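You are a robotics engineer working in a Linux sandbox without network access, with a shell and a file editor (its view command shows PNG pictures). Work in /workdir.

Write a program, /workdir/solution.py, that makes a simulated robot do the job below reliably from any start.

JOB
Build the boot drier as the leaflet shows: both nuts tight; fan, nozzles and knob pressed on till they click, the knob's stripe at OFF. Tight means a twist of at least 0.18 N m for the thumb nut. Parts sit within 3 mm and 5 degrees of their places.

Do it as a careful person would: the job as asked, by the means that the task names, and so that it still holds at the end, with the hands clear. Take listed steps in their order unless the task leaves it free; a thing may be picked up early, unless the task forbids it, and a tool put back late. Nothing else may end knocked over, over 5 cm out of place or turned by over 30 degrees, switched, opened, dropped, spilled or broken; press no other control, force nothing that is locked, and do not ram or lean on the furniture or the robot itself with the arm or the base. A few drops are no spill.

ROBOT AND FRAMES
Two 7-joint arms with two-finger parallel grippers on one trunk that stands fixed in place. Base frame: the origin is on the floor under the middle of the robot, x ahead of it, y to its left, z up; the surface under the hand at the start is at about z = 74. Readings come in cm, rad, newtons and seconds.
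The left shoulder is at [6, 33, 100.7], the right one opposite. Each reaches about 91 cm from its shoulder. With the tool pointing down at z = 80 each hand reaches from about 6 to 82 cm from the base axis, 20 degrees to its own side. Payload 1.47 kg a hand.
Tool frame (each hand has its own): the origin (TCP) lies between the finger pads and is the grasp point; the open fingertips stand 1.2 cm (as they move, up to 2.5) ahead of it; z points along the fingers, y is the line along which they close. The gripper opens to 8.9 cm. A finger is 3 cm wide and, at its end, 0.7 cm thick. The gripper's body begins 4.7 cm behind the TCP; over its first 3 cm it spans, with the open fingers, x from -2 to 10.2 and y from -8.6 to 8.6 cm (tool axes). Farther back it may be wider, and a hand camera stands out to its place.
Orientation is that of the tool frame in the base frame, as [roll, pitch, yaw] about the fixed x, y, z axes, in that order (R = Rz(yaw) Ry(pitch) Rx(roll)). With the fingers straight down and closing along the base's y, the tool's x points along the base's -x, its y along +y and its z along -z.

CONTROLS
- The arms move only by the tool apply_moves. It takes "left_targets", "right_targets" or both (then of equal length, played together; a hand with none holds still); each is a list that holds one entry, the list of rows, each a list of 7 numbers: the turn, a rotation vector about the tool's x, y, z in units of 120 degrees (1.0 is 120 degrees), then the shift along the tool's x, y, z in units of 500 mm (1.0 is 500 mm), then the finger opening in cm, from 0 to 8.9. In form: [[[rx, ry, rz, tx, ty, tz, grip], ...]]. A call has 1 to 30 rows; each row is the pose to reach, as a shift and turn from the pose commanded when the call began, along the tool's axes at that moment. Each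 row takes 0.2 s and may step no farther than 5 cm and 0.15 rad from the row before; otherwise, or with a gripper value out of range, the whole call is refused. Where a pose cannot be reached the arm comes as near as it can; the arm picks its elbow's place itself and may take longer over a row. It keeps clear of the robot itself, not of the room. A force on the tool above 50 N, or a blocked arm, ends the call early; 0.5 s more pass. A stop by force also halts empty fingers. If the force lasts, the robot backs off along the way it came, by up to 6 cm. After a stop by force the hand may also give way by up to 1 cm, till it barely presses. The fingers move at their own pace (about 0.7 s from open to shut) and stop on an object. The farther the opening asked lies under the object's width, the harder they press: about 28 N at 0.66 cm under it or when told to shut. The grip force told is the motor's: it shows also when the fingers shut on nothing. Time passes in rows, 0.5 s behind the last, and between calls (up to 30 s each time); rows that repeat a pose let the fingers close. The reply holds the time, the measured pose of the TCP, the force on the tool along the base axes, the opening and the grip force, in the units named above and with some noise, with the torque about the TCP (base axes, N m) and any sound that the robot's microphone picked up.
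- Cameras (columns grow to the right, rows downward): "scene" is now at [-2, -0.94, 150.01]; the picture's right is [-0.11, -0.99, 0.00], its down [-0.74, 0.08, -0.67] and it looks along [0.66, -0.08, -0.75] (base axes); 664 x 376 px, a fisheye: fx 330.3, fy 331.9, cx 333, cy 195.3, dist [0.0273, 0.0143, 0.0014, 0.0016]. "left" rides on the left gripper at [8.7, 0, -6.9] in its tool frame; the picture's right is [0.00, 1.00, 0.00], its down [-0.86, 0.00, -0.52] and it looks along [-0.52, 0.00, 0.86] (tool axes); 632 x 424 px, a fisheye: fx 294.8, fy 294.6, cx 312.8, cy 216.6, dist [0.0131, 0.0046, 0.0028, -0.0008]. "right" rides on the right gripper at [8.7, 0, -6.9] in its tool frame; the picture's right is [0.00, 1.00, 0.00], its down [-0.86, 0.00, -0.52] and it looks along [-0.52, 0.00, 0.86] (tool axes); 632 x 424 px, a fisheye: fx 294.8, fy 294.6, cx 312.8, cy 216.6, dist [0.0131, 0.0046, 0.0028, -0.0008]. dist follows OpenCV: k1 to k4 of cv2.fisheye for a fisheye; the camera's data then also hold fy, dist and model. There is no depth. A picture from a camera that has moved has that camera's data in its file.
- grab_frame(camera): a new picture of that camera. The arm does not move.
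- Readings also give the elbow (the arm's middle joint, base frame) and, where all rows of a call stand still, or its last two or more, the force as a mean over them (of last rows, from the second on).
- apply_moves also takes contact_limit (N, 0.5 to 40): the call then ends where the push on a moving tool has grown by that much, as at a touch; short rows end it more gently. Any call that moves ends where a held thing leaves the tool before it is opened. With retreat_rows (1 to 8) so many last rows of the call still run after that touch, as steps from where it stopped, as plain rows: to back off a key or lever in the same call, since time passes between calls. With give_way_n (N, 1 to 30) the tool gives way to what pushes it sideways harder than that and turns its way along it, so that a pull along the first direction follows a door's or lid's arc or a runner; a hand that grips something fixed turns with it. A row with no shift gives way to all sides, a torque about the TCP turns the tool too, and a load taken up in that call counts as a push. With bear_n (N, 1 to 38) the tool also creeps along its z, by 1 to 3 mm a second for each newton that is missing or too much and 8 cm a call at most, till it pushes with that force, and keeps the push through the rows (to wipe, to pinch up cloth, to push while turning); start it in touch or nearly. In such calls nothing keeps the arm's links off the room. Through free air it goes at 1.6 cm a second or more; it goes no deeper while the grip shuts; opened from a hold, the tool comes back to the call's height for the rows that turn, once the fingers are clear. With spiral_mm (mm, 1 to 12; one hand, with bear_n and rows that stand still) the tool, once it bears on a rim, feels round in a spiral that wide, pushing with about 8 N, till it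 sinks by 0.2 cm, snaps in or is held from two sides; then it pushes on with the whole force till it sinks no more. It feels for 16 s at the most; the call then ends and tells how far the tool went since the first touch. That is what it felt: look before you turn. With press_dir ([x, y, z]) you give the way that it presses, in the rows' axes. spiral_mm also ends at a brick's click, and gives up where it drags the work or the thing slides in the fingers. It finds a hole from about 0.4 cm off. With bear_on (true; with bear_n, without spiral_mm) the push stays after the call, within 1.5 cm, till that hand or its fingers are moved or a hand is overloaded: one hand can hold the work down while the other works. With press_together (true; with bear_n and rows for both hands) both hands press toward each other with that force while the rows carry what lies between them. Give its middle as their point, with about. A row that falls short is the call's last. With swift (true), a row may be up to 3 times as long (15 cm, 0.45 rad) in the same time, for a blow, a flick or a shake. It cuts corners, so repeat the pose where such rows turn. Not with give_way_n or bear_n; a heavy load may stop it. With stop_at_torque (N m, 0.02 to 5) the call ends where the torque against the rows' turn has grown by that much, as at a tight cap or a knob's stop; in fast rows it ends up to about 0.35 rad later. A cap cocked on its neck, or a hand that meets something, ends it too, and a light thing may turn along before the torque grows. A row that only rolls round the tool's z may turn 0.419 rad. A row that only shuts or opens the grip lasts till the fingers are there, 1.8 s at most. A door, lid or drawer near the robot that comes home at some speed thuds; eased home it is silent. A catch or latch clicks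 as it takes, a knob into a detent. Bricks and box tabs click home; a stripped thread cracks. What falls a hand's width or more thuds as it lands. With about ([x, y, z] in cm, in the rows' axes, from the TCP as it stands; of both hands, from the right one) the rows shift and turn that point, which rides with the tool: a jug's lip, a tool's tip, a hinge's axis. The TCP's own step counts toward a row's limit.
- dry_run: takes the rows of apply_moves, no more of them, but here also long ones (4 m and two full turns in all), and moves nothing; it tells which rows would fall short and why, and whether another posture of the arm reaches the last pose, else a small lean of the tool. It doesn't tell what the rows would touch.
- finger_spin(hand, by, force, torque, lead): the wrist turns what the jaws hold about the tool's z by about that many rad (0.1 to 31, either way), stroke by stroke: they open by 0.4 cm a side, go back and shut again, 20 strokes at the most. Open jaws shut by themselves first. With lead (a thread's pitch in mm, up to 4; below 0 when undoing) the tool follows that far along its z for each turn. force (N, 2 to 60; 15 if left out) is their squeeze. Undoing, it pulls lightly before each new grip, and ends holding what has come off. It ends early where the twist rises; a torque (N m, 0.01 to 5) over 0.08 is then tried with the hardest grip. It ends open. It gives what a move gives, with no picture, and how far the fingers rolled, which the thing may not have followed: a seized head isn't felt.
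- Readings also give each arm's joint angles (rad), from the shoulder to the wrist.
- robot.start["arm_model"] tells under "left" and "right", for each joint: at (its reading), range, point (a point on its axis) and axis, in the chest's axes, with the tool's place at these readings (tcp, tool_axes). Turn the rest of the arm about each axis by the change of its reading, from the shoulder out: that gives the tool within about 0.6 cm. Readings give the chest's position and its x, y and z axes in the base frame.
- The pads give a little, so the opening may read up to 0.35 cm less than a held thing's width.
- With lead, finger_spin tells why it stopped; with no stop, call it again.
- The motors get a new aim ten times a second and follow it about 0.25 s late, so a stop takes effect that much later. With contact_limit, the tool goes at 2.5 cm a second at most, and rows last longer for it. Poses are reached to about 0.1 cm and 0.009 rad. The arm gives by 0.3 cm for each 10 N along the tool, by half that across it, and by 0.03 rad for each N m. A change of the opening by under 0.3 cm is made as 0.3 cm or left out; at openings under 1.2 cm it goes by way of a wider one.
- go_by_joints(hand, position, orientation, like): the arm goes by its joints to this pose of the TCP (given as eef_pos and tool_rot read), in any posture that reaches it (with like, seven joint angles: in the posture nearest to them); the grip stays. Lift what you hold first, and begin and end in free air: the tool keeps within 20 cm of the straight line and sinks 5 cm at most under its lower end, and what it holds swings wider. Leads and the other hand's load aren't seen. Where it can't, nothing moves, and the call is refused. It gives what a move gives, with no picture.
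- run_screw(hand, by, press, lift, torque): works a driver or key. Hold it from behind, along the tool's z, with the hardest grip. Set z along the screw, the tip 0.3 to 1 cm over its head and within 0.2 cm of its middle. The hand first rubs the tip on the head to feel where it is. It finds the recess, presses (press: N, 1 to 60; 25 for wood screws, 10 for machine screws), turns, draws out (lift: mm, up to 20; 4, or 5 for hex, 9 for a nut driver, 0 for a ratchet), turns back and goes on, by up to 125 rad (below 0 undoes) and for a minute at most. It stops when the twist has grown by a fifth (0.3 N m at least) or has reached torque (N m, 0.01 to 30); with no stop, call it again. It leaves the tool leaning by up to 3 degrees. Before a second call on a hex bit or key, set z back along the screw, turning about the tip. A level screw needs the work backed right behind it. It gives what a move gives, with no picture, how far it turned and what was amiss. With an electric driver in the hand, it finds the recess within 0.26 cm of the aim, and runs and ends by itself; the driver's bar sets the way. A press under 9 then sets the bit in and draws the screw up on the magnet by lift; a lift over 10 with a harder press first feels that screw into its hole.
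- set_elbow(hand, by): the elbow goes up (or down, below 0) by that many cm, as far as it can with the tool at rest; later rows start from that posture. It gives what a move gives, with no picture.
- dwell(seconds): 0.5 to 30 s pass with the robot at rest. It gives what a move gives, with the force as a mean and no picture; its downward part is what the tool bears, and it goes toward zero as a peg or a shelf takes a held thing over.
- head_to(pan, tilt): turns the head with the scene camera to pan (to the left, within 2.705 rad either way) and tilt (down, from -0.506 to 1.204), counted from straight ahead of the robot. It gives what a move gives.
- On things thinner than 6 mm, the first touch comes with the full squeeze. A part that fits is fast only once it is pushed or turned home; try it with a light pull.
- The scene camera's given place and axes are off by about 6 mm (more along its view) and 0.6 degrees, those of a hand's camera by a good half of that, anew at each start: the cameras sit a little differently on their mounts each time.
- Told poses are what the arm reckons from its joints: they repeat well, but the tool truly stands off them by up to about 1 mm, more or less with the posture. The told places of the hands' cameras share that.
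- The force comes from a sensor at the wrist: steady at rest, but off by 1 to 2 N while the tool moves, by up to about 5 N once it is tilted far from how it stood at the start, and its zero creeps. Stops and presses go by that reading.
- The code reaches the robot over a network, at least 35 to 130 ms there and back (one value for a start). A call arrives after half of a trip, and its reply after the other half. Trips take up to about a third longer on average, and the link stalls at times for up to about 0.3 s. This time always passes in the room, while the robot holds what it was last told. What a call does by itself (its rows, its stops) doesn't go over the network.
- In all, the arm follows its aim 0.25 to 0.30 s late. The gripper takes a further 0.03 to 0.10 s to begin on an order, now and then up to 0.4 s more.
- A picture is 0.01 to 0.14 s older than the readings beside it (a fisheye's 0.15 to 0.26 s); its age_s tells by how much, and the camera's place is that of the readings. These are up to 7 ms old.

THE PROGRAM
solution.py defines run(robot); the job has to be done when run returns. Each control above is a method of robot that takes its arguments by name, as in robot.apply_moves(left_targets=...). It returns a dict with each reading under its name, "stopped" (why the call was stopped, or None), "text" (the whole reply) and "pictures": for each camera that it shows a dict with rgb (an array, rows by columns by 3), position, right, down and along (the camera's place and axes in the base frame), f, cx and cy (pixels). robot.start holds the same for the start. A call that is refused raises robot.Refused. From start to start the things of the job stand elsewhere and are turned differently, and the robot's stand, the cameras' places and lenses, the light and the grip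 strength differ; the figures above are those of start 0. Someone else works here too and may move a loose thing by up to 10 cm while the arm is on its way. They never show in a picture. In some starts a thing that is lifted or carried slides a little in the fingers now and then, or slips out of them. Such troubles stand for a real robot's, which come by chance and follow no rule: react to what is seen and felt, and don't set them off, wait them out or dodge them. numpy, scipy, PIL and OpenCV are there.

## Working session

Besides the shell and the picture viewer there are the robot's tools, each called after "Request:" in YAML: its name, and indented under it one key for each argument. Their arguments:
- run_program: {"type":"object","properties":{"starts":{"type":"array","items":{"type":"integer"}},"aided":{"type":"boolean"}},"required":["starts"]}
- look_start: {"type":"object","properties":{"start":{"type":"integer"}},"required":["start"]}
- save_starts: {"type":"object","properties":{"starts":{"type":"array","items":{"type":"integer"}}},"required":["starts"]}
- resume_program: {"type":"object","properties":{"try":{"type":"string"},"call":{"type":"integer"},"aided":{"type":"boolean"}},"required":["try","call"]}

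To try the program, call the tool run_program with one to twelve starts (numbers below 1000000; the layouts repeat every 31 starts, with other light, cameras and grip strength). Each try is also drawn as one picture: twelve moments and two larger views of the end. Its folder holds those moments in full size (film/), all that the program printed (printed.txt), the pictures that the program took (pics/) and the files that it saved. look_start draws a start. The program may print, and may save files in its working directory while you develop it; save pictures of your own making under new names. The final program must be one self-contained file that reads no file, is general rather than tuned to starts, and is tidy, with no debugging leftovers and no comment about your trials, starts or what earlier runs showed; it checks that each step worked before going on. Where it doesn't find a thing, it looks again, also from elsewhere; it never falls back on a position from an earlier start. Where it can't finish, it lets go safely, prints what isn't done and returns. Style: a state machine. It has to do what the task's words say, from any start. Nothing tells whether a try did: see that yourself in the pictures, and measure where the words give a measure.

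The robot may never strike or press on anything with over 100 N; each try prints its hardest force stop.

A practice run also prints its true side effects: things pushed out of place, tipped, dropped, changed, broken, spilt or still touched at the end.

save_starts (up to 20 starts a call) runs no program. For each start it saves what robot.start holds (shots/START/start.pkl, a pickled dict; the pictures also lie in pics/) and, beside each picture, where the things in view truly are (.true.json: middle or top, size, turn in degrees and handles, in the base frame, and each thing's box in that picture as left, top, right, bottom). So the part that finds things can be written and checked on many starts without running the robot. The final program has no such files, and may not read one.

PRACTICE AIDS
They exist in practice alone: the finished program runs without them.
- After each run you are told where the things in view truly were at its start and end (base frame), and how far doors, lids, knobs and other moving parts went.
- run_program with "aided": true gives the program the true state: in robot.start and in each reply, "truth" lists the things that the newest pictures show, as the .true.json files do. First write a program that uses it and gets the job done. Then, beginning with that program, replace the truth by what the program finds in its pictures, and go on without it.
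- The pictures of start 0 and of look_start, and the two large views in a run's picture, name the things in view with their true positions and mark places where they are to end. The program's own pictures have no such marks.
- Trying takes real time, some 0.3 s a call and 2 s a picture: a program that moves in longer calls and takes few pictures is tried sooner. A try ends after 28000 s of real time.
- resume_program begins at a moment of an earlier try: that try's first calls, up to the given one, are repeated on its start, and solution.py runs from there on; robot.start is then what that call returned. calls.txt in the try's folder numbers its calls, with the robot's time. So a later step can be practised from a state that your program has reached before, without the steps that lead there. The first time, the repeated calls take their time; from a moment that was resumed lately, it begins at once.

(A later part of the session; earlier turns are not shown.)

```bash
cd /workdir; cat src/60_site.py src/65_plan.py
```

```text
# ---------------------------------------------------------------- the job and how far it has come

# places: where the parts sit on the base; entry: how far a part goes in from where it meets what takes it;
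# touch: the force at which it counts as held up on its way in; push: the force that seats it; feel: how wide, in mm,
# it is moved about to find its way in; clicks: whether it snaps home; rest: how far above its place it is let go.
Step = collections.namedtuple("Step", "places entry touch push feel clicks rest", defaults=(3.5, False, 0.0))
TUBE_TOPS = [(*at, DECK + LENGTH[kind] - SPIGOT) for kind, sockets in zip(LENGTH, (BACK_SOCKETS, FRONT_SOCKETS))
             for at in sockets]
LEAFLET = {
    "fan": Step([(0, 0, 1.8)], 0.9, 3, 25, clicks=True),
    "filter": Step([(x, 0, 0.9) for x in SLOTS], 4.7, 7, 8),
    "cover": Step([(0, 0, RIM)], 2.0, 4, 8),
    "nut": Step([(*at, DECK) for at in STUDS], 0.85, 6, 6, rest=0.7),
    "knob": Step([(*TIMER, 3.95)], 1.1, 3, 25, clicks=True),
    "long tube": Step([(*at, DECK) for at in BACK_SOCKETS], 2.5, 4, 10, feel=5.5),
    "short tube": Step([(*at, DECK) for at in FRONT_SOCKETS], 2.5, 4, 10, feel=4),
    "nozzle": Step(TUBE_TOPS, 1.3, 3, 25, clicks=True),
}


class Seat(Thing):
    """A part at its place in the drier; it rides with the base. A nut fills its seat before it is made fast."""

    def __init__(self, kind, base, place):
        self.kind, self.shape, self.base, self.place = kind, SHAPES[kind], base, Pose(place)
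        self.filled = self.fast = False

    @property
    def pose(self):
        return self.base.pose @ self.place

    @property
    def done(self):
        return self.filled and self.fast


class Site:
    """What is known of the table: its top, the boards, the base with its seats, and the loose parts."""

    def __init__(self):
        self.ground, self.boards, self.loose = Ground(np.ones(Ground.CELLS.shape[:2], bool)), [], []
        self.ghosts = []  # what looked like a part from afar, but not from close by
        self.base = Thing("base", Pose())
        self.seats = [Seat(kind, self.base, place) for kind, step in LEAFLET.items() for place in step.places]

    def open_seats(self):
        """The seats that can be seen; the cover, once on, counts as a piece of the base."""
        hidden = ("fan", "filter", "cover") if self.base.kind == "covered base" else ()
        return [seat for seat in self.seats if seat.kind not in hidden]

    def drier(self):
        """The base and what shows of the parts in it."""
        return [self.base] + [seat for seat in self.open_seats() if seat.filled]

    def things(self, *but):
        return [thing for thing in self.boards + self.drier() + self.loose if thing not in but]

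    def next_seats(self):
        """The seats that the leaflet's next step has still to fill."""
        left = [seat for seat in self.seats if not seat.done]
        return [seat for seat in left if seat.kind == left[0].kind]

    def fill(self, seat, part):
        self.loose.remove(part)
        seat.filled, seat.fast = True, seat.kind != "nut"
        if seat.kind == "cover":
            self.base.kind, self.base.shape = "covered base", SHAPES["covered base"]

    def take_stock(self, views):
        """Finds the base, what is still in it, the boards and the loose parts anew; tells whether it found the base."""
        search = Search(views, self.things() if self.boards else (), self.ghosts)
        found = search.find(self.base.kind, 1)
        if not found:
            return False
        self.base.pose, self.loose = found[0].pose, []
        for seat in self.open_seats():
            if (seat.filled or seat.fast) and COLOURS[seat.kind][0] not in (WHITE, DARK):
                seat.filled = search.likeness(seat) > 0.15
            if seat.filled:
                search.accept(seat)
        for kind in [kind for kind in COLOURS if kind in LEAFLET]:
            wanted = sum(seat.kind == kind and not seat.filled for seat in self.seats)
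            found = search.find(kind, wanted) if wanted else []
            self.loose += found
            if len(found) < wanted:
                self.ghosts = [ghost for ghost in self.ghosts if ghost.kind != kind]
            if kind == "cover":
                search.ignore_clutter()
                self.ground, self.boards = search.ground, search.find_boards()
        return True

    def find_again(self, part, views):
        """Updates a loose part's pose from close views; tells whether they show it."""
        search = Search(views, [part], (), self.ground)
        for other in self.things(part):
            search.accept(other)
        found = search.find(part.kind, 1, part)
        if found:
            part.pose = found[0].pose
        else:
            self.ghosts.append(part)
        return bool(found)

    def gap(self, thing, others):
        return min([other.distance(thing.skin).min() for other in others], default=np.inf)

    def room(self, points, things):
        """How far points are from the table, from what is unknown on it and from the things; exact up to 11 cm."""
        room = points[..., 2] - self.ground.read(self.ground.height, points)
        for thing in things:
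            skin = thing.skin
            near = ((points > skin.min(0) - 11) & (points < skin.max(0) + 11)).all(-1)
            room[near] = np.minimum(room[near], thing.distance(points[near]))
        return room

    def overhung(self, thing, but):
        """Whether a loose part lies in the way straight up from the thing."""
        path = thing.skin + np.multiply.outer((1.0, 3.0, 6.0), UP)[:, None]
        return any(other.distance(path).min() < -0.15 for other in self.loose if other is not but)

    def spots(self, part, n):
        """The part at free and level places, n for each way of resting, each with what speaks against the place."""
        ground, shape, found = self.ground, part.shape, []
        others = [thing for thing in self.things(part) if thing not in self.boards]
        cells = ground.CELLS[(ground.inland > 4) & ground.bare]
        cells = cells[(cells[:, 0] < 68) & (np.abs(cells[:, 1]) < 56)]
        outline = shape.points[CHANCE.choice(len(shape.points), 80)] - shape.middle
        for rest, risk in zip(RESTS[part.kind], (0, 2, 3)):
            places = CHANCE.choice(cells, 600)
            places[self.room(places + 0.5 * UP, self.boards) < 0, 2] = LEVELS[1]
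            poses = Pose(places - ((shape.points - shape.middle) @ rest[2]).min() * UP,
                         level(0 * UP, CHANCE.uniform(0, 7, 600)).R @ rest)
            foot = poses.out(outline)
            foot += CHANCE.uniform(0.3, 1.8, (len(outline), 1)) * unit((foot - places[:, None]) * (1 - UP))
            foot[..., 2] = places[:, 2:] + 0.3
            even = (np.abs(self.room(foot, self.boards) - 0.3) < 0.05) & (ground.read(ground.inland, foot) > 2)
            even = even.all(1) & (ground.read(ground.bare, foot).mean(1) > 0.8)
            room = np.min([other.distance(foot + 2 * UP).min(1) for other in others], 0)
            remote = np.linalg.norm(places - (48, 0.7 * part.middle[1], TABLE), axis=1)
            against = risk + 6 * np.exp(-room / 3) + remote / 25
            against += 5 * np.exp(-ground.read(ground.inland, places) / (2 + shape.radius))
            against[~even | (room < 2)] = np.inf
            for k in np.argsort(against + CHANCE.uniform(0, 0.5, 600))[:n]:
                drop = CHANCE.choice((0, 0.6)) * (shape.radius < 2.5)
                if against[k] < np.inf:
                    found.append((part.at((poses[k] @ Pose(-shape.middle)).shifted(drop * UP)), against[k] + 2 * drop))
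        return found
# ---------------------------------------------------------------- planning

CAMERA, SIGHT = np.array([8.7, 0, -6.9]), np.array([-0.517, 0, 0.856])  # a hand camera's place and line of sight
REGRASP = 5.0  # the cost of one more move of a part
MARGIN = 2.0  # the room that a move by joints leaves all round at its ends
FOREARM = np.array([(0, -4), (0, 4), (7, -4), (7, 4), (14, 0), (21, 0)])  # points back from the wrist and across it

# The arm takes the part, seen as its twin at start, by the hold and brings it to the goal.
# If the move ends in a seat, the goal is told in the seat's frame.
Move = collections.namedtuple("Move", "arm part start goal seat hold")


def leaning_tool(yaw, pitch):
    """Tool axes with the camera on the side that yaw points to and the fingers swung toward it by pitch."""
    return level(0 * UP, yaw + np.pi).R @ DOWN @ turn([0, pitch, 0])


class Stand:
    """A part at a pose, with the cost and the best twin pose of each hold there for each arm."""

    def __init__(self, planner, part, thing, holds, against=0.0, seat=None):
        self.part, self.against, self.seat = part, against, seat
        pose, twins = thing.pose, twins_of(part.kind)
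        if len(twins) > 4 and abs(pose.z[2]) < 0.99:
            pose = pose @ level(0 * UP, np.arctan2(pose.R[2, 1], pose.R[2, 0]))
        self.poses, things, costs = pose @ twins, planner.site.things(part), []
        for k in range(0, len(holds), 1500 // len(twins)):
            some = holds[k:k + 1500 // len(twins)]
            tools = (self.poses[None] @ joined([hold.tool for hold in some])[:, None]).flat()
            balls = np.repeat([gripper_balls(hold.opening) for hold in some], len(twins), 0)
            costs.append(planner.rate(tools, balls, things, BACK, 7).reshape(len(HANDS), -1, len(twins)))
        costs = np.concatenate(costs, 1) + (np.inf if planner.site.overhung(thing, part) else 0)
        self.twin, self.cost = costs.argmin(2).ravel(), (costs.min(2) + [hold.cost / 2 for hold in holds]).ravel()


class Planner:
    """Chooses holds, moves, places to look from and ways through the air that are in reach and hit nothing."""

    def __init__(self, arms, site):
        self.arms, self.site, self.shunned = arms, site, []

    def room(self, tools, balls, things):
        return self.site.room(tools.out(balls[..., :3]), things) - balls[..., 3]

    def fits(self, tool, move):
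        """Whether the fingers can let go of the move's part at that tool pose."""
        return self.room(tool, gripper_balls(move.hold.opening), self.site.things(move.part)).min() > -0.25

    def limb_room(self, arm, postures, things, slack=0.0):
        """The forearm's room; with so much slack also that from the trunk and from where the other arm rests."""
        tcp, _, joints, axes = arm.kinematics.forward(postures)
        forearm = joints[:, 5:6] + FOREARM @ np.stack([unit(joints[:, 3] - joints[:, 5]), axes[:, 5]], 1)
        limb = np.stack([forearm[:, -1], joints[:, 5], tcp], 1)
        own = np.minimum(np.hypot(limb[..., 0], limb[..., 1]) - 22, 26 + arm.side * limb[..., 1])
        return np.minimum(self.site.room(forearm, things).min(1) - 6, own.min(1) + slack)

    def rate(self, tools, balls, things, back=0.0, lift=0.0):
        """The cost of tool poses for each arm, with the way back and the way up from them; endless if ruled out."""
        tilt = angle_between(tools.z, -UP)
        cost = np.where(tilt < 1.7, tilt + tilt ** 2 + 2 * np.maximum(-tools.R[:, 2, 0], 0), np.inf)
        for tool in self.shunned:
            cost += 4 * ((np.linalg.norm(tools.p - tool.p, axis=1) < 4) & ((tools.R * tool.R).sum((1, 2)) > 2.8))
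        ways = [tools] + [tools.backed(back), tools.shifted(lift * UP)] * (back > 0)
        balls = np.broadcast_to(balls, (len(tools),) + balls.shape[-2:])
        for way, weight in zip(ways, (4, 1, 1)):
            some = cost < np.inf
            room = (self.room(way[some], balls[some], things) / (0.2 + 0.3 * balls[some, :, 3])).min(1, initial=9)
            cost[some] += np.where(room > 0, weight * np.exp(-np.abs(room)), np.inf)
        costs, some = np.tile(cost, (len(self.arms), 1)), cost < np.inf
        for arm, cost in zip(self.arms, costs) if some.any() else ():
            first, strain = arm.kinematics.solve(tools[some])[0], 0
            for way in ways:
                postures, reached = arm.kinematics.track(first, way[some], 7 * (way is not tools))
                room = self.limb_room(arm, postures, things)
                here = arm.kinematics.strain(postures) + 3 * np.exp(-np.abs(room) / 3)
                strain = np.maximum(strain, np.where(reached & (room > 0), here, np.inf))
            cost[some] += strain
        return costs

    def first_move(self, holds, starts, spots, goals):
        """The cost of the best chain of up to three moves from a start over spots to a goal, and its first move."""
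        ends = spots + goals
        table, against = np.array([end.cost for end in ends]), np.array([end.against for end in ends])
        onward = np.where(np.arange(len(ends)) < len(spots), np.inf, against)
        for _ in range(2):
            further = np.min(table + onward[:, None], 0)
            onward[:len(spots)] = (REGRASP + against + np.min(table + further, 1))[:len(spots)]
        total = np.array([start.cost for start in starts])[:, None] + table + onward[:, None]
        s, e, k = np.unravel_index(total.argmin(), total.shape)
        start, end, (hand, hold) = starts[s], ends[e], divmod(k, len(holds))
        goal = (end.seat.pose.inverse() if end.seat else Pose()) @ end.poses[end.twin[k]]
        move = Move(self.arms[hand], start.part, start.poses[start.twin[k]], goal, end.seat, holds[hold])
        return total.min(), move if total.min() < np.inf else None

    def spots(self, part, holds, n):
        return [Stand(self, part, thing, holds, against) for thing, against in self.site.spots(part, n)]

    def build_in(self, parts, seats):
        """The next move that brings one of the parts to one of the seats, if need be by way of the table."""
        holds, above = holds_of(parts[0].kind), LEAFLET[parts[0].kind].rest * UP
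        starts = [Stand(self, part, part, holds) for part in parts]
        nearest = min(parts, key=lambda part: self.site.gap(part, seats))
        goals = [Stand(self, nearest, seat.at(seat.pose.shifted(above)), holds, seat=seat) for seat in seats]
        cost, move = self.first_move(holds, starts, [], goals)
        easiest, spots = min(starts, key=lambda start: start.cost.min()), []
        for n, good_enough in ((5, 11), (12, 30)):
            if cost > good_enough and easiest.cost.min() < np.inf and min(goal.cost.min() for goal in goals) < np.inf:
                spots += self.spots(easiest.part, holds, n)
                cost, move = min((cost, move), self.first_move(holds, [easiest], spots, goals), key=lambda m: m[0])
        return move

    def set_aside(self, part):
        """A move that takes the part to a free place, upright if it can be."""
        holds = holds_of(part.kind, cramped=True)
        cost = Stand(self, part, part, holds).cost.reshape(len(HANDS), -1).min(0)
        holds = [holds[k] for k in np.argsort(cost)[:80] if cost[k] < np.inf]
        spots = holds and self.spots(part, holds, 6)
        return self.first_move(holds, [Stand(self, part, part, holds)], [], spots)[1] if spots else None

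    def put_down(self, move, load):
        """The move changed so that it ends on the table, for the part as it now lies in the hand."""
        holds = [move.hold._replace(tool=load.pose.inverse())]
        spots, hand = self.spots(move.part, holds, 25), self.arms.index(move.arm)
        best = min(spots, key=lambda spot: spot.cost[hand] + spot.against, default=None)
        goal = best.poses[best.twin[hand]] if best and best.cost[hand] < np.inf else move.start
        return move._replace(goal=goal, seat=None)

    def spin(self, nut, things):
        """The cost, arm and tool pose for running down a nut: from straight above and with room all round."""
        tools = level(nut.p + NUT_GRIP * UP, circle(12)) @ Pose(R=DOWN)
        costs = self.rate(tools, gripper_balls(NUT + PLAY), things, 3, 3)
        hand, k = np.unravel_index(costs.argmin(), costs.shape)
        free = self.room(tools, gripper_balls(NUT + PLAY), things).min() > -0.3
        return costs.min() if free else np.inf, self.arms[hand], tools[k]

    def nuts_cost(self, base):
        return max(self.spin(base @ Pose((*at, DECK + LEAFLET["nut"].rest)), [])[0] for at in STUDS)

    def slide(self):
        """The shortest slide of the base that brings both studs within easy reach, if they aren't."""
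        base, holds, options = self.site.base, holds_of(self.site.base.kind), []
        if self.nuts_cost(base.pose) < 3:
            return None
        others = self.site.things(*self.site.drier())
        for way, length in itertools.product(np.radians(np.arange(135, 226, 15)), (2, 3, 4, 4.6, 6, 8)):
            there = base.at(base.pose.shifted(length * np.array([np.cos(way), np.sin(way), 0])))
            if self.site.room(there.skin + 0.7 * UP, others).min() > 0.5:
                options.append((self.nuts_cost(there.pose) + length / 3 + 3 * (length > 5), there))
        cost, there = min(options, key=lambda option: option[0], default=(np.inf, None))
        if cost < self.nuts_cost(base.pose):
            return self.first_move(holds, [Stand(self, base, base, holds)], [], [Stand(self, base, there, holds)])[1]
        return None

    def drag(self, part):
        """An arm, a tool pose with the shut fingertips on top of the part, and a shift that draws it into the open."""
        site, others = self.site, self.site.things(part)
        column = part.middle + np.outer(np.arange(8, -1, -0.1), UP)
        top = level(column[np.argmax(part.distance(column) < 0)], circle(12))
        touches = joined([hold.tool for x in (0, -0.9, 0.9) for hold in pinches(0, 0, (x, 0, 0), (0, 20), -0.3)])
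        tools, balls = (top[:, None] @ touches).flat(), gripper_balls(0)

        def openness(shift):
            path = part.skin + UP + np.multiply.outer((0.3, 0.6, 1), shift)[:, None]
            if site.room(path, others).min() <= -0.2 or site.ground.read(site.ground.inland, part.middle + shift) <= 3:
                return 0
            gaps = [[other.distance(skin).min() for other in others if other not in site.boards] for skin in path]
            return sum(min([4] + each) for each in gaps) + CHANCE.uniform()

        shifts = [(openness(shift), shift) for shift in 5 * level(0 * UP, circle(16)).R[:, 0]]
        for worth, shift in sorted(shifts, key=lambda option: -option[0]):
            costs = self.rate(tools, balls, others, 3, 3) + self.rate(tools.shifted(shift), balls, others, 3, 3)
            hand, k = np.unravel_index(costs.argmin(), costs.shape)
            if worth > 0 and costs.min() < np.inf:
                return self.arms[hand], tools[k], shift
        raise Snag(f"there is no way to get at the {part.kind}")

    def lookouts(self, arm, turn_number):
        """Tool poses from which the arm's camera sees its half of the table; others on each of three turns."""
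        shift, pitch = (((0, 0), 0.44), ((-7, 9), 0.44), ((-2, -2), 0.2))[turn_number % 3]
        eyes = np.add([(45, 3), (68, 3), (70, 24), (45, 24), (68, 46), (45, 46)], shift)
        R = leaning_tool(0.6 * arm.side * np.arctan2(eyes[:, 1] - 33, eyes[:, 0] - 6), pitch)
        tools = Pose(np.c_[eyes * (1, arm.side), np.full(len(eyes), TABLE + 43)] - R @ CAMERA, R)
        return tools[arm.kinematics.solve(tools)[1]]

    def viewpoints(self, thing):
        """An arm, and two tool poses from which its camera sees the thing close up from different sides."""
        others, near = self.site.things(thing), 19 + 0.8 * thing.shape.radius
        R = np.concatenate([leaning_tool(circle(12), pitch) for pitch in (-0.2, 0.15, 0.5)] * 2)
        distance = np.repeat([near, near + 9], len(R) // 2)
        eyes = thing.middle - distance[:, None] * (R @ SIGHT)
        tools, points = Pose(eyes - R @ CAMERA, R), CHANCE.choice(thing.skin, 30)
        hidden = [np.any([other.hides(points + 0.3 * UP, eye) for other in others], 0).mean() for eye in eyes]
        costs = self.rate(tools, gripper_balls(WIDE), self.site.things(), 2, 2) + 8 * np.array(hidden) + distance / 8
        costs += [[0.5 * arm.resting] for arm in self.arms]
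        apart = angle_between((R @ SIGHT)[:, None], R @ SIGHT)
        twist = np.linalg.norm(R[:, None] - R, axis=(2, 3))
        pairs = costs[:, :, None] + costs[:, None] + 8 * np.maximum(0.9 - apart, 0) + 0.4 * twist
        hand, first, second = np.unravel_index(pairs.argmin(), pairs.shape)
        return self.arms[hand], tools[[first, second]]

    def exits(self, arm, tool, posture, balls, things):
        """The cost, pose and posture of each place in free air that a straight move leads to from a tool pose."""
        inward, lengths, found = unit((arm.kinematics.points[0] - tool.p) * (1 - UP)), np.r_[0:9:2, 11:30:4], []
        for way in (UP, UP + 0.7 * inward):
            steps = tool.shifted(np.outer(lengths, way))
            postures, reached = arm.kinematics.track(np.tile(posture, (len(steps), 1)), steps, 15)
            room = np.minimum(self.room(steps, balls, things).min(1), self.limb_room(arm, postures, things, 3) + 1)
            easy = reached & (arm.kinematics.strain(postures) < np.inf) & (room > min(room[0], 0) - 0.2)
            passable = np.logical_and.accumulate(easy | (lengths == 0))
            brink = np.maximum(10 - self.site.ground.read(self.site.ground.inland, steps.p), 0) * bool(arm.load)
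            found += [(lengths[k] * np.linalg.norm(way) + 8 * brink[k], steps[k], postures[k])
                      for k in np.flatnonzero(passable & (room > MARGIN)) if k or way is UP]
        return found

    def stops(self, arm, first, last, balls, things, caution):
        """The poses and postures at which a move by joints pauses so as to keep near to straight lines.

        None if the move isn't free. Midway, where the arm may stray, it needs more room by the caution.
        """
        sweep = np.max(np.abs(last - first) * (70, 70, 50, 50, 30, 30, 14))
        n = 12 * (1 + int(sweep / 30))
        postures = np.linspace(first, last, n + 1)
        tools = arm.kinematics.pose(postures)
        stray = caution * np.minimum(sweep / 20 * (1 - np.abs(np.linspace(-1, 1, n + 1))), 1)
        if (self.room(tools, balls, things).min(1) - stray).min() < MARGIN - 0.5:
            return None
        if self.limb_room(arm, postures, things, 3).min() < MARGIN - 1.5:
            return None
        for pieces in (1, 2, 3, 4):
            marks = np.arange(0, n + 1, n // pieces)
            chords = np.transpose([np.interp(np.arange(n + 1), marks, column) for column in tools.p[marks].T])
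            if np.linalg.norm(tools.p - chords, axis=1).max() < 15 and (tools.p - chords)[:, 2].min() > -4:
                break
        return [(tools[k], postures[k]) for k in marks[1:-1]]

    def way(self, arm, goal):
        """The shortest free way to a tool pose: a pose to move straight to, then poses and postures for the joints."""
        balls, things = gripper_balls(round(arm.opening, 1)), self.site.things(arm.part)
        if arm.load:
            skin = arm.load.pose.out(CHANCE.choice(arm.load.shape.points, 120))
            balls = np.vstack([balls, np.c_[skin, np.full(len(skin), 0.3)]])
        starts = self.exits(arm, arm.pose, arm.joints, balls, things)
        ends = self.exits(arm, goal, arm.kinematics.solve(goal.flat())[0][0], balls, things)
        pairs = sorted(itertools.product(starts, ends), key=lambda pair: pair[0][0] + 1.5 * pair[1][0])
        for caution, ((_, leave, first), (_, enter, last)) in itertools.product((4, 1.5, 0), pairs):
            stops = self.stops(arm, first, last, balls, things, caution)
            if stops is not None:
                return leave, stops + [(enter, last)]
        rest = arm.kinematics.solve(arm.rest.flat())[0][0]
        for (_, leave, first), (_, enter, last) in pairs[::-10]:
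            there, on = (self.stops(arm, *ends, balls, things, 0) for ends in ((first, rest), (rest, last)))
            if there is not None and on is not None:
                return leave, there + [(arm.rest, rest)] + on + [(enter, last)]
        self.shunned.append(goal)
        raise Snag(f"the {arm.hand} arm finds no free way")
```

```bash
cd /workdir; cat src/80_job.py src/70_arm.py
```

```text
# ---------------------------------------------------------------- the state machine

TIGHT = 0.25  # the twist that the nuts get, in N m
CLOSE = (6, 4, 3, 2, 1.5, 1, 0.7)  # the widths for fitting a thing in a close view
# How far each try at a seat aims aside: toward the camera, and along the line on which the fingers close.
NUDGES = np.array([(0, 0), (0.15, 0), (-0.15, 0), (0, 0.13), (0, -0.13), (0.3, 0), (-0.3, 0)])
MOST_STATES, MOST_SURVEYS, MOST_SNAGS = 600, 12, 20


class Job:
    """Each state is a method that returns the next state."""

    def __init__(self, robot):
        self.arms, self.site = [Arm(robot, hand) for hand in HANDS], Site()
        self.planner = Planner(self.arms, self.site)
        self.arm, self.move, self.part = self.arms[0], None, None
        self.inspected, self.in_the_way, self.blamed = set(), [], set()
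        self.stale, self.slid = True, False
        self.surveys = self.snags = self.tries = 0

    # ------------------------------------------------------------ deciding and looking

    def choose(self):
        """Goes on with the leaflet's next step, or with what has to come before it."""
        site, seats, self.tries = self.site, self.site.next_seats(), 0
        if not (seats or self.stale) or self.surveys > MOST_SURVEYS or self.snags > MOST_SNAGS:
            return self.finish
        if self.stale:
            return self.survey
        parts = self.in_the_way[:1] or [part for part in site.loose if part.kind == seats[0].kind]
        if not (parts or any(seat.filled for seat in seats)):
            return self.survey
        if not self.in_the_way and not self.slid and any(seat.kind == "nut" and not seat.done for seat in site.seats):
            self.slid, self.move = True, self.planner.slide()
            return self.pick if self.move else self.choose
        if not self.in_the_way and any(seat.filled for seat in seats):
            return self.tighten
        self.part = next((part for part in parts if part not in self.inspected), None)
        if self.part:
            return self.inspect
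        if self.in_the_way:
            self.move = self.planner.set_aside(self.in_the_way.pop(0))
            return self.pick if self.move else self.choose
        self.move = self.planner.build_in(parts, seats)
        if not self.move:
            return self.blame(parts + seats)
        return self.sight if self.move.seat and self.move.seat.kind == "cover" else self.pick

    def survey(self):
        """Looks over the table with both hand cameras, from other places each time, and takes stock."""
        site, views = self.site, []
        for arm in self.arms:
            arm.set_grip(WIDE)
            shots = []
            for tool in self.planner.lookouts(arm, self.surveys):
                self.travel(arm, tool)
                shots.append(arm.shot())
            arm.camera = arm.camera or calibrate(shots)
            views += [View(*shot, *arm.camera) for shot in shots]
        self.surveys += 1
        self.stale, self.slid = not site.take_stock(views), False
        due = {seat.kind for seat in site.next_seats()}
        self.in_the_way = [part for part in site.loose if part.kind not in due and site.gap(part, site.drier()) < 1.5]
        return self.choose

    def inspect(self):
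        """Looks closely at a part from two sides to see exactly where and how it lies."""
        arm, tools = self.planner.viewpoints(self.part)
        arm.set_grip(WIDE)
        views, before = [], self.part.middle
        for tool in tools:
            self.travel(arm, tool)
            views.append(arm.look())
        self.stale = not self.site.find_again(self.part, views)
        if np.linalg.norm(self.part.middle - before) < 3:
            self.inspected.add(self.part)
        return self.choose

    def sight(self):
        """Takes the base's bearings from above, since the cover will hide it from the hand that carries it."""
        arm = self.move.arm
        arm.set_grip(WIDE)
        self.travel(arm, (self.goal @ self.move.hold.tool).backed(BACK))
        self.refit_base(arm.look())
        return self.pick

    # ------------------------------------------------------------ moving a part

    def pick(self):
        """Checks from right above that the part is still there, takes it and lifts it."""
        arm, part, hold = self.move.arm, self.move.part, self.move.hold.tool
        arm.set_grip(self.move.hold.opening)
        self.travel(arm, (self.move.start @ hold).backed(BACK))
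        seen = part.at(self.move.start)
        if not self.confirm(arm.look(), seen, self.site.things(part)):
            self.inspected.discard(part)
            self.planner.shunned.append(arm.aim.backed(-BACK))
            self.stale, self.snags = part is self.site.base, self.snags + 1
            return self.choose
        arm.move(seen.pose @ hold, contact_limit=6)
        arm.set_grip(0)
        if not self.holding():
            raise Snag(f"the fingers missed the {part.kind}")
        arm.part, arm.load = part, part.at(arm.pose.inverse() @ seen.pose)
        if part is self.site.base:
            arm.move(arm.aim.shifted(self.move.goal.p - self.move.start.p), 0.6, contact_limit=20)
            return self.release
        arm.move(arm.aim.shifted(3 * UP), 1.0, contact_limit=15)
        return self.carry

    def carry(self):
        """Brings the part to just above where it goes, lining it up by what the camera sees of both."""
        arm, seat = self.arm, self.move.seat
        entry = LEAFLET[seat.kind].entry if seat else 0.6
        self.travel(arm, self.tool_at(entry + 2.5))
        for gap in (0.8, 0.2, 0.2, 0.2):
            if not self.holding():
                raise Snag(f"the {arm.part.kind} slipped out")
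            view = arm.look()
            held = self.refit_load(view)
            if seat and seat.kind != "cover":
                self.refit_base(view, held)
            if angle_between(held.pose.z, self.goal.z) > 0.45 or not self.planner.fits(self.tool_at(0), self.move):
                raise Snag(f"the {arm.part.kind} has slid too far in the fingers")
            if not seat:
                return self.set_down
            arm.move(self.tool_at(entry + gap), contact_limit=6)
            miss = self.goal.inverse() @ held.pose
            if gap < 0.5 and np.linalg.norm(miss.p[:2]) < 0.25 and np.linalg.norm(turn_vector(miss.R)) < 0.05:
                break
        return self.insert

    def insert(self):
        """Lowers the part till it touches, feels for the way in if it stands on a rim, and presses it home."""
        arm, step = self.arm, LEAFLET[self.move.seat.kind]
        arm.clicked, highest = False, 3.0
        if arm.try_move(self.tool_at(step.entry - 0.5), 0.08, contact_limit=3):
            arm.try_move(self.tool_at(-0.3), 0.15, contact_limit=step.touch)
        while self.holding() and not arm.clicked and 0.35 < self.height() < highest:
            highest = self.height() - 0.3
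            arm.press(step.push, 2, spiral_mm=step.feel)
        for force in (27, 32, 37):
            if step.clicks and self.holding() and not arm.clicked and self.height() < 0.6:
                arm.press(force)
        if self.holding() and (arm.clicked if step.clicks else self.height() < 0.35):
            self.site.fill(self.move.seat, arm.part)
            return self.release
        arm.move(arm.pose.shifted((step.entry + 2.5 - self.height()) * UP), 1.0, contact_limit=15)
        if self.tries + 1 == len(NUDGES):
            raise Snag(f"the {arm.part.kind} doesn't go in")
        self.tries += 1
        return self.carry

    def set_down(self):
        """Lowers the part till it touches. If it does so too soon at one place after another, that is the table."""
        if self.arm.try_move(self.tool_at(0.8), contact_limit=6):
            self.arm.try_move(self.tool_at(-0.15), 0.15, contact_limit=3)
        if self.height() > 0.5 and self.tries < 2:
            raise Snag(f"something is in the way under the {self.arm.part.kind}")
        return self.release

    def drag(self):
        """Draws a part that the fingers can't get round into the open, with their shut tips on its top."""
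        arm, tool, shift = self.planner.drag(self.part)
        arm.set_grip(0)
        self.travel(arm, tool.backed(3))
        if not arm.try_move(tool.shifted(-UP), 0.3, contact_limit=2):
            arm.try_move(arm.aim.shifted(shift), 0.4, bear_n=4, press_dir=(-arm.aim.R[2]).tolist())
        arm.move(arm.pose.backed(3), 1.5)
        self.inspected.discard(self.part)
        self.blamed.clear()
        self.snags += 1
        return self.choose

    def release(self):
        arm, part = self.arm, self.arm.part
        part.pose, arm.part, arm.load = arm.pose @ arm.load.pose, None, None
        self.inspected.discard(part)
        arm.set_grip(self.move.hold.opening)
        arm.move(arm.aim.backed(BACK), 1.5)
        return self.verify if self.move.seat else self.choose

    def verify(self):
        """Sees whether the part sits in its place; after the last one the whole drier is to be looked over."""
        seat = self.move.seat
        if seat.kind == "cover":
            self.refit_base(self.arm.look())
        elif self.seen_height(seat) > LEAFLET[seat.kind].rest + 0.6 and not self.arm.clicked:
            seat.filled = seat.fast = False
            raise Snag(f"the {seat.kind} isn't in its place")
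        self.stale = not self.site.next_seats()
        return self.choose

    def tighten(self):
        """Runs down the nut that was put on its stud, till it is tight."""
        seat = next(seat for seat in self.site.next_seats() if seat.filled)
        cost, arm, tool = self.planner.spin(seat.pose.shifted(LEAFLET["nut"].rest * UP), self.site.things(seat))
        if cost == np.inf:
            return self.blame([seat])
        arm.set_grip(NUT + PLAY)
        self.travel(arm, tool.backed(3))
        height = self.seen_height(seat)
        if not -0.25 < height < 1.1:
            seat.filled = False
            raise Snag("the nut doesn't stand on its stud")
        arm.move(Pose(seat.pose.p + (height + NUT_GRIP) * UP, tool.R), contact_limit=5)
        for _ in range(3):
            tight = arm.spin(20, TIGHT)
            if arm.reply["stopped"]:
                break
        arm.move(arm.aim.backed(4), 1.5)
        left = self.seen_height(seat)
        seat.fast, seat.filled = tight and left < 0.3, left < max(0.3, height - 0.15)
        if not seat.done:
            raise Snag("the nut isn't tight")
        return self.choose

    # ------------------------------------------------------------ when it goes wrong, and the end

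    def recover(self):
        """Gets the hand clear, puts down what it holds and has the table looked over again."""
        arm, self.stale = self.arm, True
        self.snags += 1
        self.planner.shunned.append(arm.aim)
        if self.snags > MOST_SNAGS:
            return self.finish
        if arm.load and self.holding() and arm.part is not self.site.base:
            arm.try_move(arm.pose.shifted(2 * UP), 1.0, contact_limit=15)
            self.tries = 0 if self.move.seat else self.tries + 1
            self.move = self.planner.put_down(self.move, arm.load)
            return self.carry
        self.let_go(arm)
        return self.choose

    def finish(self):
        """Lets go of what is held, rests both arms and tells what isn't done."""
        self.snags = MOST_SNAGS + 1
        if self.arm.load:
            self.arm.try_move(self.arm.pose.shifted(-30 * UP), contact_limit=3)
            self.let_go(self.arm)
        left = collections.Counter(seat.kind for seat in self.site.seats if not seat.done)
        missing = ", ".join(f"{n} x {kind}" for kind, n in left.items())
        print(f"Not done: {missing}" if missing else "The boot drier is built.")
        self.rest_arms()

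    # ------------------------------------------------------------ what the states share

    def blame(self, wanted):
        """Where things can't be got at, has one of them or a part near them set aside, or at last one dragged free."""
        gaps = {part: self.site.gap(part, wanted) for part in self.site.loose if part not in self.blamed}
        nearest, self.part = min(gaps, key=gaps.get, default=None), wanted[0]
        if nearest and gaps[nearest] < 7:
            self.blamed.add(nearest)
            self.in_the_way.append(nearest)
            return self.choose
        if self.part in self.site.loose:
            return self.drag
        raise Snag(f"there is no way to get at the {self.part.kind}")

    def rest_arms(self, but=None):
        for arm in self.arms:
            if arm is not but and not arm.resting:
                self.go(arm, arm.rest)
                arm.resting = True

    def travel(self, arm, goal):
        self.rest_arms(arm)
        self.go(arm, goal)

    def go(self, arm, goal):
        """Takes the shortest free way to the goal, planning anew from the posture in which it gets clear."""
        self.arm, arm.resting = arm, False
        for _ in range(3):
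            leave, stops = self.planner.way(arm, goal)
            if np.linalg.norm(leave.p - arm.pose.p) < 0.5:
                break
            arm.move(leave)
        for pose, posture in stops:
            arm.jump(pose, posture)
        if np.linalg.norm(goal.p - arm.aim.p) > 0.5:
            arm.move(goal, contact_limit=8)

    def let_go(self, arm):
        arm.part = arm.load = None
        arm.set_grip(min(arm.opening + PLAY, WIDE) if arm.grip == 0 else arm.grip)
        arm.try_move(arm.pose.backed(3), 1.0, contact_limit=10)

    def holding(self):
        return abs(self.arm.opening - self.move.hold.width) < min(0.45, 0.6 * self.move.hold.width)

    @property
    def goal(self):
        """Where the part is to go. A seat rides with the base, and each new try at it aims a little aside."""
        if not self.move.seat:
            return self.move.goal
        goal = self.move.seat.pose @ self.move.goal
        across = (goal @ self.move.hold.tool).R[:, 1]
        return goal.shifted(NUDGES[self.tries] @ [np.cross(UP, across), across])

    def tool_at(self, gap):
        """The tool pose that has the held part so high above its goal."""
        return self.goal.shifted(gap * UP) @ self.arm.load.pose.inverse()

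    def height(self):
        return (self.arm.pose @ self.arm.load.pose).p[2] - self.goal.p[2]

    def confirm(self, view, thing, others):
        """Refines the pose of a thing at rest; tells whether the view shows it there."""
        tilt, tries = 0.02 / thing.shape.radius, [thing.at(thing.pose), thing.at(thing.pose)]
        supports = [fit([view], seen, [0.25, 0.25, 0.02, tilt, tilt, 8 * tilt], others, widths)
                    for seen, widths in zip(tries, (CLOSE[2:], CLOSE))]
        seen = tries[supports[1] > supports[0] + 0.05]
        if max(supports) < 0.33 or np.linalg.norm(seen.middle - thing.middle) > 1:
            return False
        thing.pose = seen.pose
        return True

    def refit_base(self, view, *apart):
        """Refines the base's pose by its edges and those of the parts that are fast in it, but for those set apart."""
        site = self.site
        settle(site.base)
        members = [site.base] + [seat for seat in site.open_seats() if seat.done and seat not in apart]
        drier, others = Thing("drier", site.base.pose, Group(members)), [*site.things(self.arm.part, *members), *apart]
        edges = drier.pose.out(drier.shape.edges(drier.pose.into(view.camera.p))[0])
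        if view.shows(edges, others).sum() > 60 and not self.confirm(view, drier, others):
            raise Snag("the base isn't where it was")
        site.base.pose = drier.pose

    def refit_load(self, view):
        """Finds how the part lies in the fingers, where it may have slid or swung; returns it as the view has it."""
        load, axes = self.arm.load, view.tool.R
        held, pinch = load.at(view.tool @ load.pose), Pose((0, 0, tip_ahead(self.move.hold.width) - 0.7))
        doubt = 0.27 if load.kind == "nozzle" and not self.tries else 0.05  # a nozzle's outline fits in many ways
        best = max(0.33, fit([view], held, [0.08, 0.04, 0.08, 0.003, 0.01, 0.003], (), CLOSE[1:], axes) + doubt)
        for lying in [load] + [flipped(load)] * (load.kind == "nut"):
            before = view.tool @ lying.pose
            for x, z, swing in CHANCE.normal(size=(30, 3)) * np.tile([(0.6, 0.6, 0), (0.6, 0.6, 0.2)], (15, 1)):
                slid = load.at(view.tool @ pinch @ Pose((x, 0, z), turn([0, swing, 0])) @ pinch.inverse() @ lying.pose)
                support = fit([view], slid, [0.5, 0.04, 0.5, 0.003, 0.2 if swing else 0.01, 0.003], (), CLOSE, axes)
                support -= 0.03 * np.linalg.norm(slid.pose.p - before.p) + 0.12 * np.linalg.norm(slid.pose.R - before.R)
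                best, held = (support, slid) if support > best else (best, held)
        if held.kind == "knob":
            turn_to_stripe([view], held)
        load.pose = view.tool.inverse() @ held.pose
        return held

    def seen_height(self, seat):
        """How high above its place a new picture shows the part of a seat; endless if it doesn't show it."""
        view, site = self.arm.look(), self.site
        self.refit_base(view, seat)
        tries = [seat.at(seat.pose.shifted(height * UP)) for height in (0, 0.4, 0.8, 1.4)]
        slack = [0.06, 0.06, 0.3, 0.003, 0.003, 0.003]
        supports = np.array([fit([view], seen, slack, site.things(seat), CLOSE[2:]) for seen in tries])
        heights = np.array([seen.pose.p[2] for seen in tries]) - seat.pose.p[2]
        return heights[np.argmax(supports - 0.1 * np.abs(heights))] if supports.max() > 0.25 else np.inf


def run(robot):
    cv2.setNumThreads(1)
    job = Job(robot)
    state = job.choose
    for count in itertools.count():
        try:
            state = job.finish() if count > MOST_STATES else state()
        except (Snag, robot.Refused) as snag:
            print(f"Snag in {state.__name__}: {snag}")
            state = None if state == job.finish or count > MOST_STATES else job.recover
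        if state is None:
            return
GIVE = np.array([0.015, 0.015, 0.03])  # how far the tool gives along its axes for each newton


class Snag(Exception):
    """Something didn't go as planned."""


class Arm:
    """One arm with its gripper and its camera."""

    def __init__(self, robot, hand):
        self.robot, self.hand, self.side, self.reply = robot, hand, 1 if hand == "left" else -1, robot.start
        self.kinematics = Kinematics(self.reply["arm_model"][hand], self.reply["chest position"],
                                     self.reply["chest axes"])
        self.rest, self.resting = Pose((38, 46 * self.side, TABLE + 36), leaning_tool(0, 0)), False
        self.aim, self.grip, self.camera, self.clicked = self.pose, WIDE, None, False
        self.part = self.load = None  # the part in the hand, and the same in the tool's frame

    @property
    def pose(self):
        return Pose(self.reply[self.hand + "_eef_pos"],
                    Rotation.from_euler("xyz", self.reply[self.hand + "_tool_rot"]).as_matrix())

    @property
    def joints(self):
        return np.array(self.reply[self.hand + "_joint angles"])

    @property
    def opening(self):
        return self.reply[self.hand + "_gripper_width"]

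    def play(self, rows, goal, **options):
        """Runs rows of turns and shifts that end at the goal; tells whether nothing stopped them."""
        rows = np.c_[np.divide(rows, [2 * np.pi / 3] * 3 + [50] * 3), np.full(len(rows), self.grip)]
        self.reply = self.robot.apply_moves(**{self.hand + "_targets": [rows.tolist()]}, **options)
        self.aim = self.pose if self.reply["stopped"] else goal
        self.clicked |= any(sound in str(self.reply.get("heard")) for sound in ("snap", "click"))
        return not self.reply["stopped"]

    def try_move(self, goal, step=3.0, **options):
        way = self.aim.inverse() @ goal
        spin = turn_vector(way.R)
        n = min(28, 1 + int(max(np.linalg.norm(way.p) / step, np.linalg.norm(spin) / 0.13)))
        return self.play(np.outer(np.r_[1:n + 1, n] / n, np.r_[spin, way.p]), goal, **options)

    def move(self, goal, step=3.0, **options):
        """Moves the tool straight to the goal; a second try makes up for an aim that a push has left astray."""
        if self.try_move(goal, step, **options) and np.linalg.norm(self.pose.p - goal.p) > 0.2:
            self.aim = self.pose
            self.try_move(goal, step, **options)
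        self.check_arrival(goal)

    def jump(self, goal, posture, splits=3):
        """Goes to the goal by the joints; a way that the robot refuses is gone in halves, the shortest straight."""
        angles = Rotation.from_matrix(goal.R.copy()).as_euler("xyz")
        try:
            self.reply = self.robot.go_by_joints(hand=self.hand, position=goal.p.tolist(), orientation=angles.tolist(),
                                                 like=posture.tolist())
            self.aim = self.pose if self.reply["stopped"] else goal
        except self.robot.Refused:
            halfway = (self.joints + posture) / 2
            if splits:
                self.jump(self.kinematics.pose(halfway[None])[0], halfway, splits - 1)
                self.jump(goal, posture, splits - 1)
            else:
                self.try_move(goal)
        self.check_arrival(goal)

    def check_arrival(self, goal):
        if self.reply["stopped"]:
            raise Snag(f"the {self.hand} arm stopped: {self.reply['stopped']}")
        if np.linalg.norm(self.pose.p - goal.p) > 0.5 or np.linalg.norm(self.pose.R - goal.R) > 0.06:
            raise Snag(f"the {self.hand} arm fell short")

        if opening != self.grip:
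            self.grip = opening
            self.play(np.zeros((1, 6)), self.aim)

    def press(self, force, rows=10, **options):
        """Pushes straight down and takes the push back again."""
        if self.play(np.zeros((rows, 6)), self.aim, bear_n=force, press_dir=(-self.aim.R[2]).tolist(), **options):
            self.aim = self.pose @ Pose(-GIVE * (self.reply[self.hand + "_contact_force"] @ self.pose.R))
            self.try_move(self.pose)

    def spin(self, angle, torque):
        """Runs a nut down by about that angle; tells whether the twist reached the torque."""
        self.reply = self.robot.finger_spin(hand=self.hand, by=angle, force=15, torque=torque, lead=1.0)
        self.aim, self.grip = self.pose, self.opening
        return "torque asked" in str(self.reply["stopped"])

    def shot(self):
        return self.robot.grab_frame(camera=self.hand)["pictures"][self.hand], self.pose, self.opening

    def look(self):
        picture, tool, opening = self.shot()
        if self.load and self.load.kind == "filter":
            opening -= 0.2  # its long edges run along the pads and can't be told from theirs, so they count as hidden
        return View(picture, tool, opening, *self.camera)
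```

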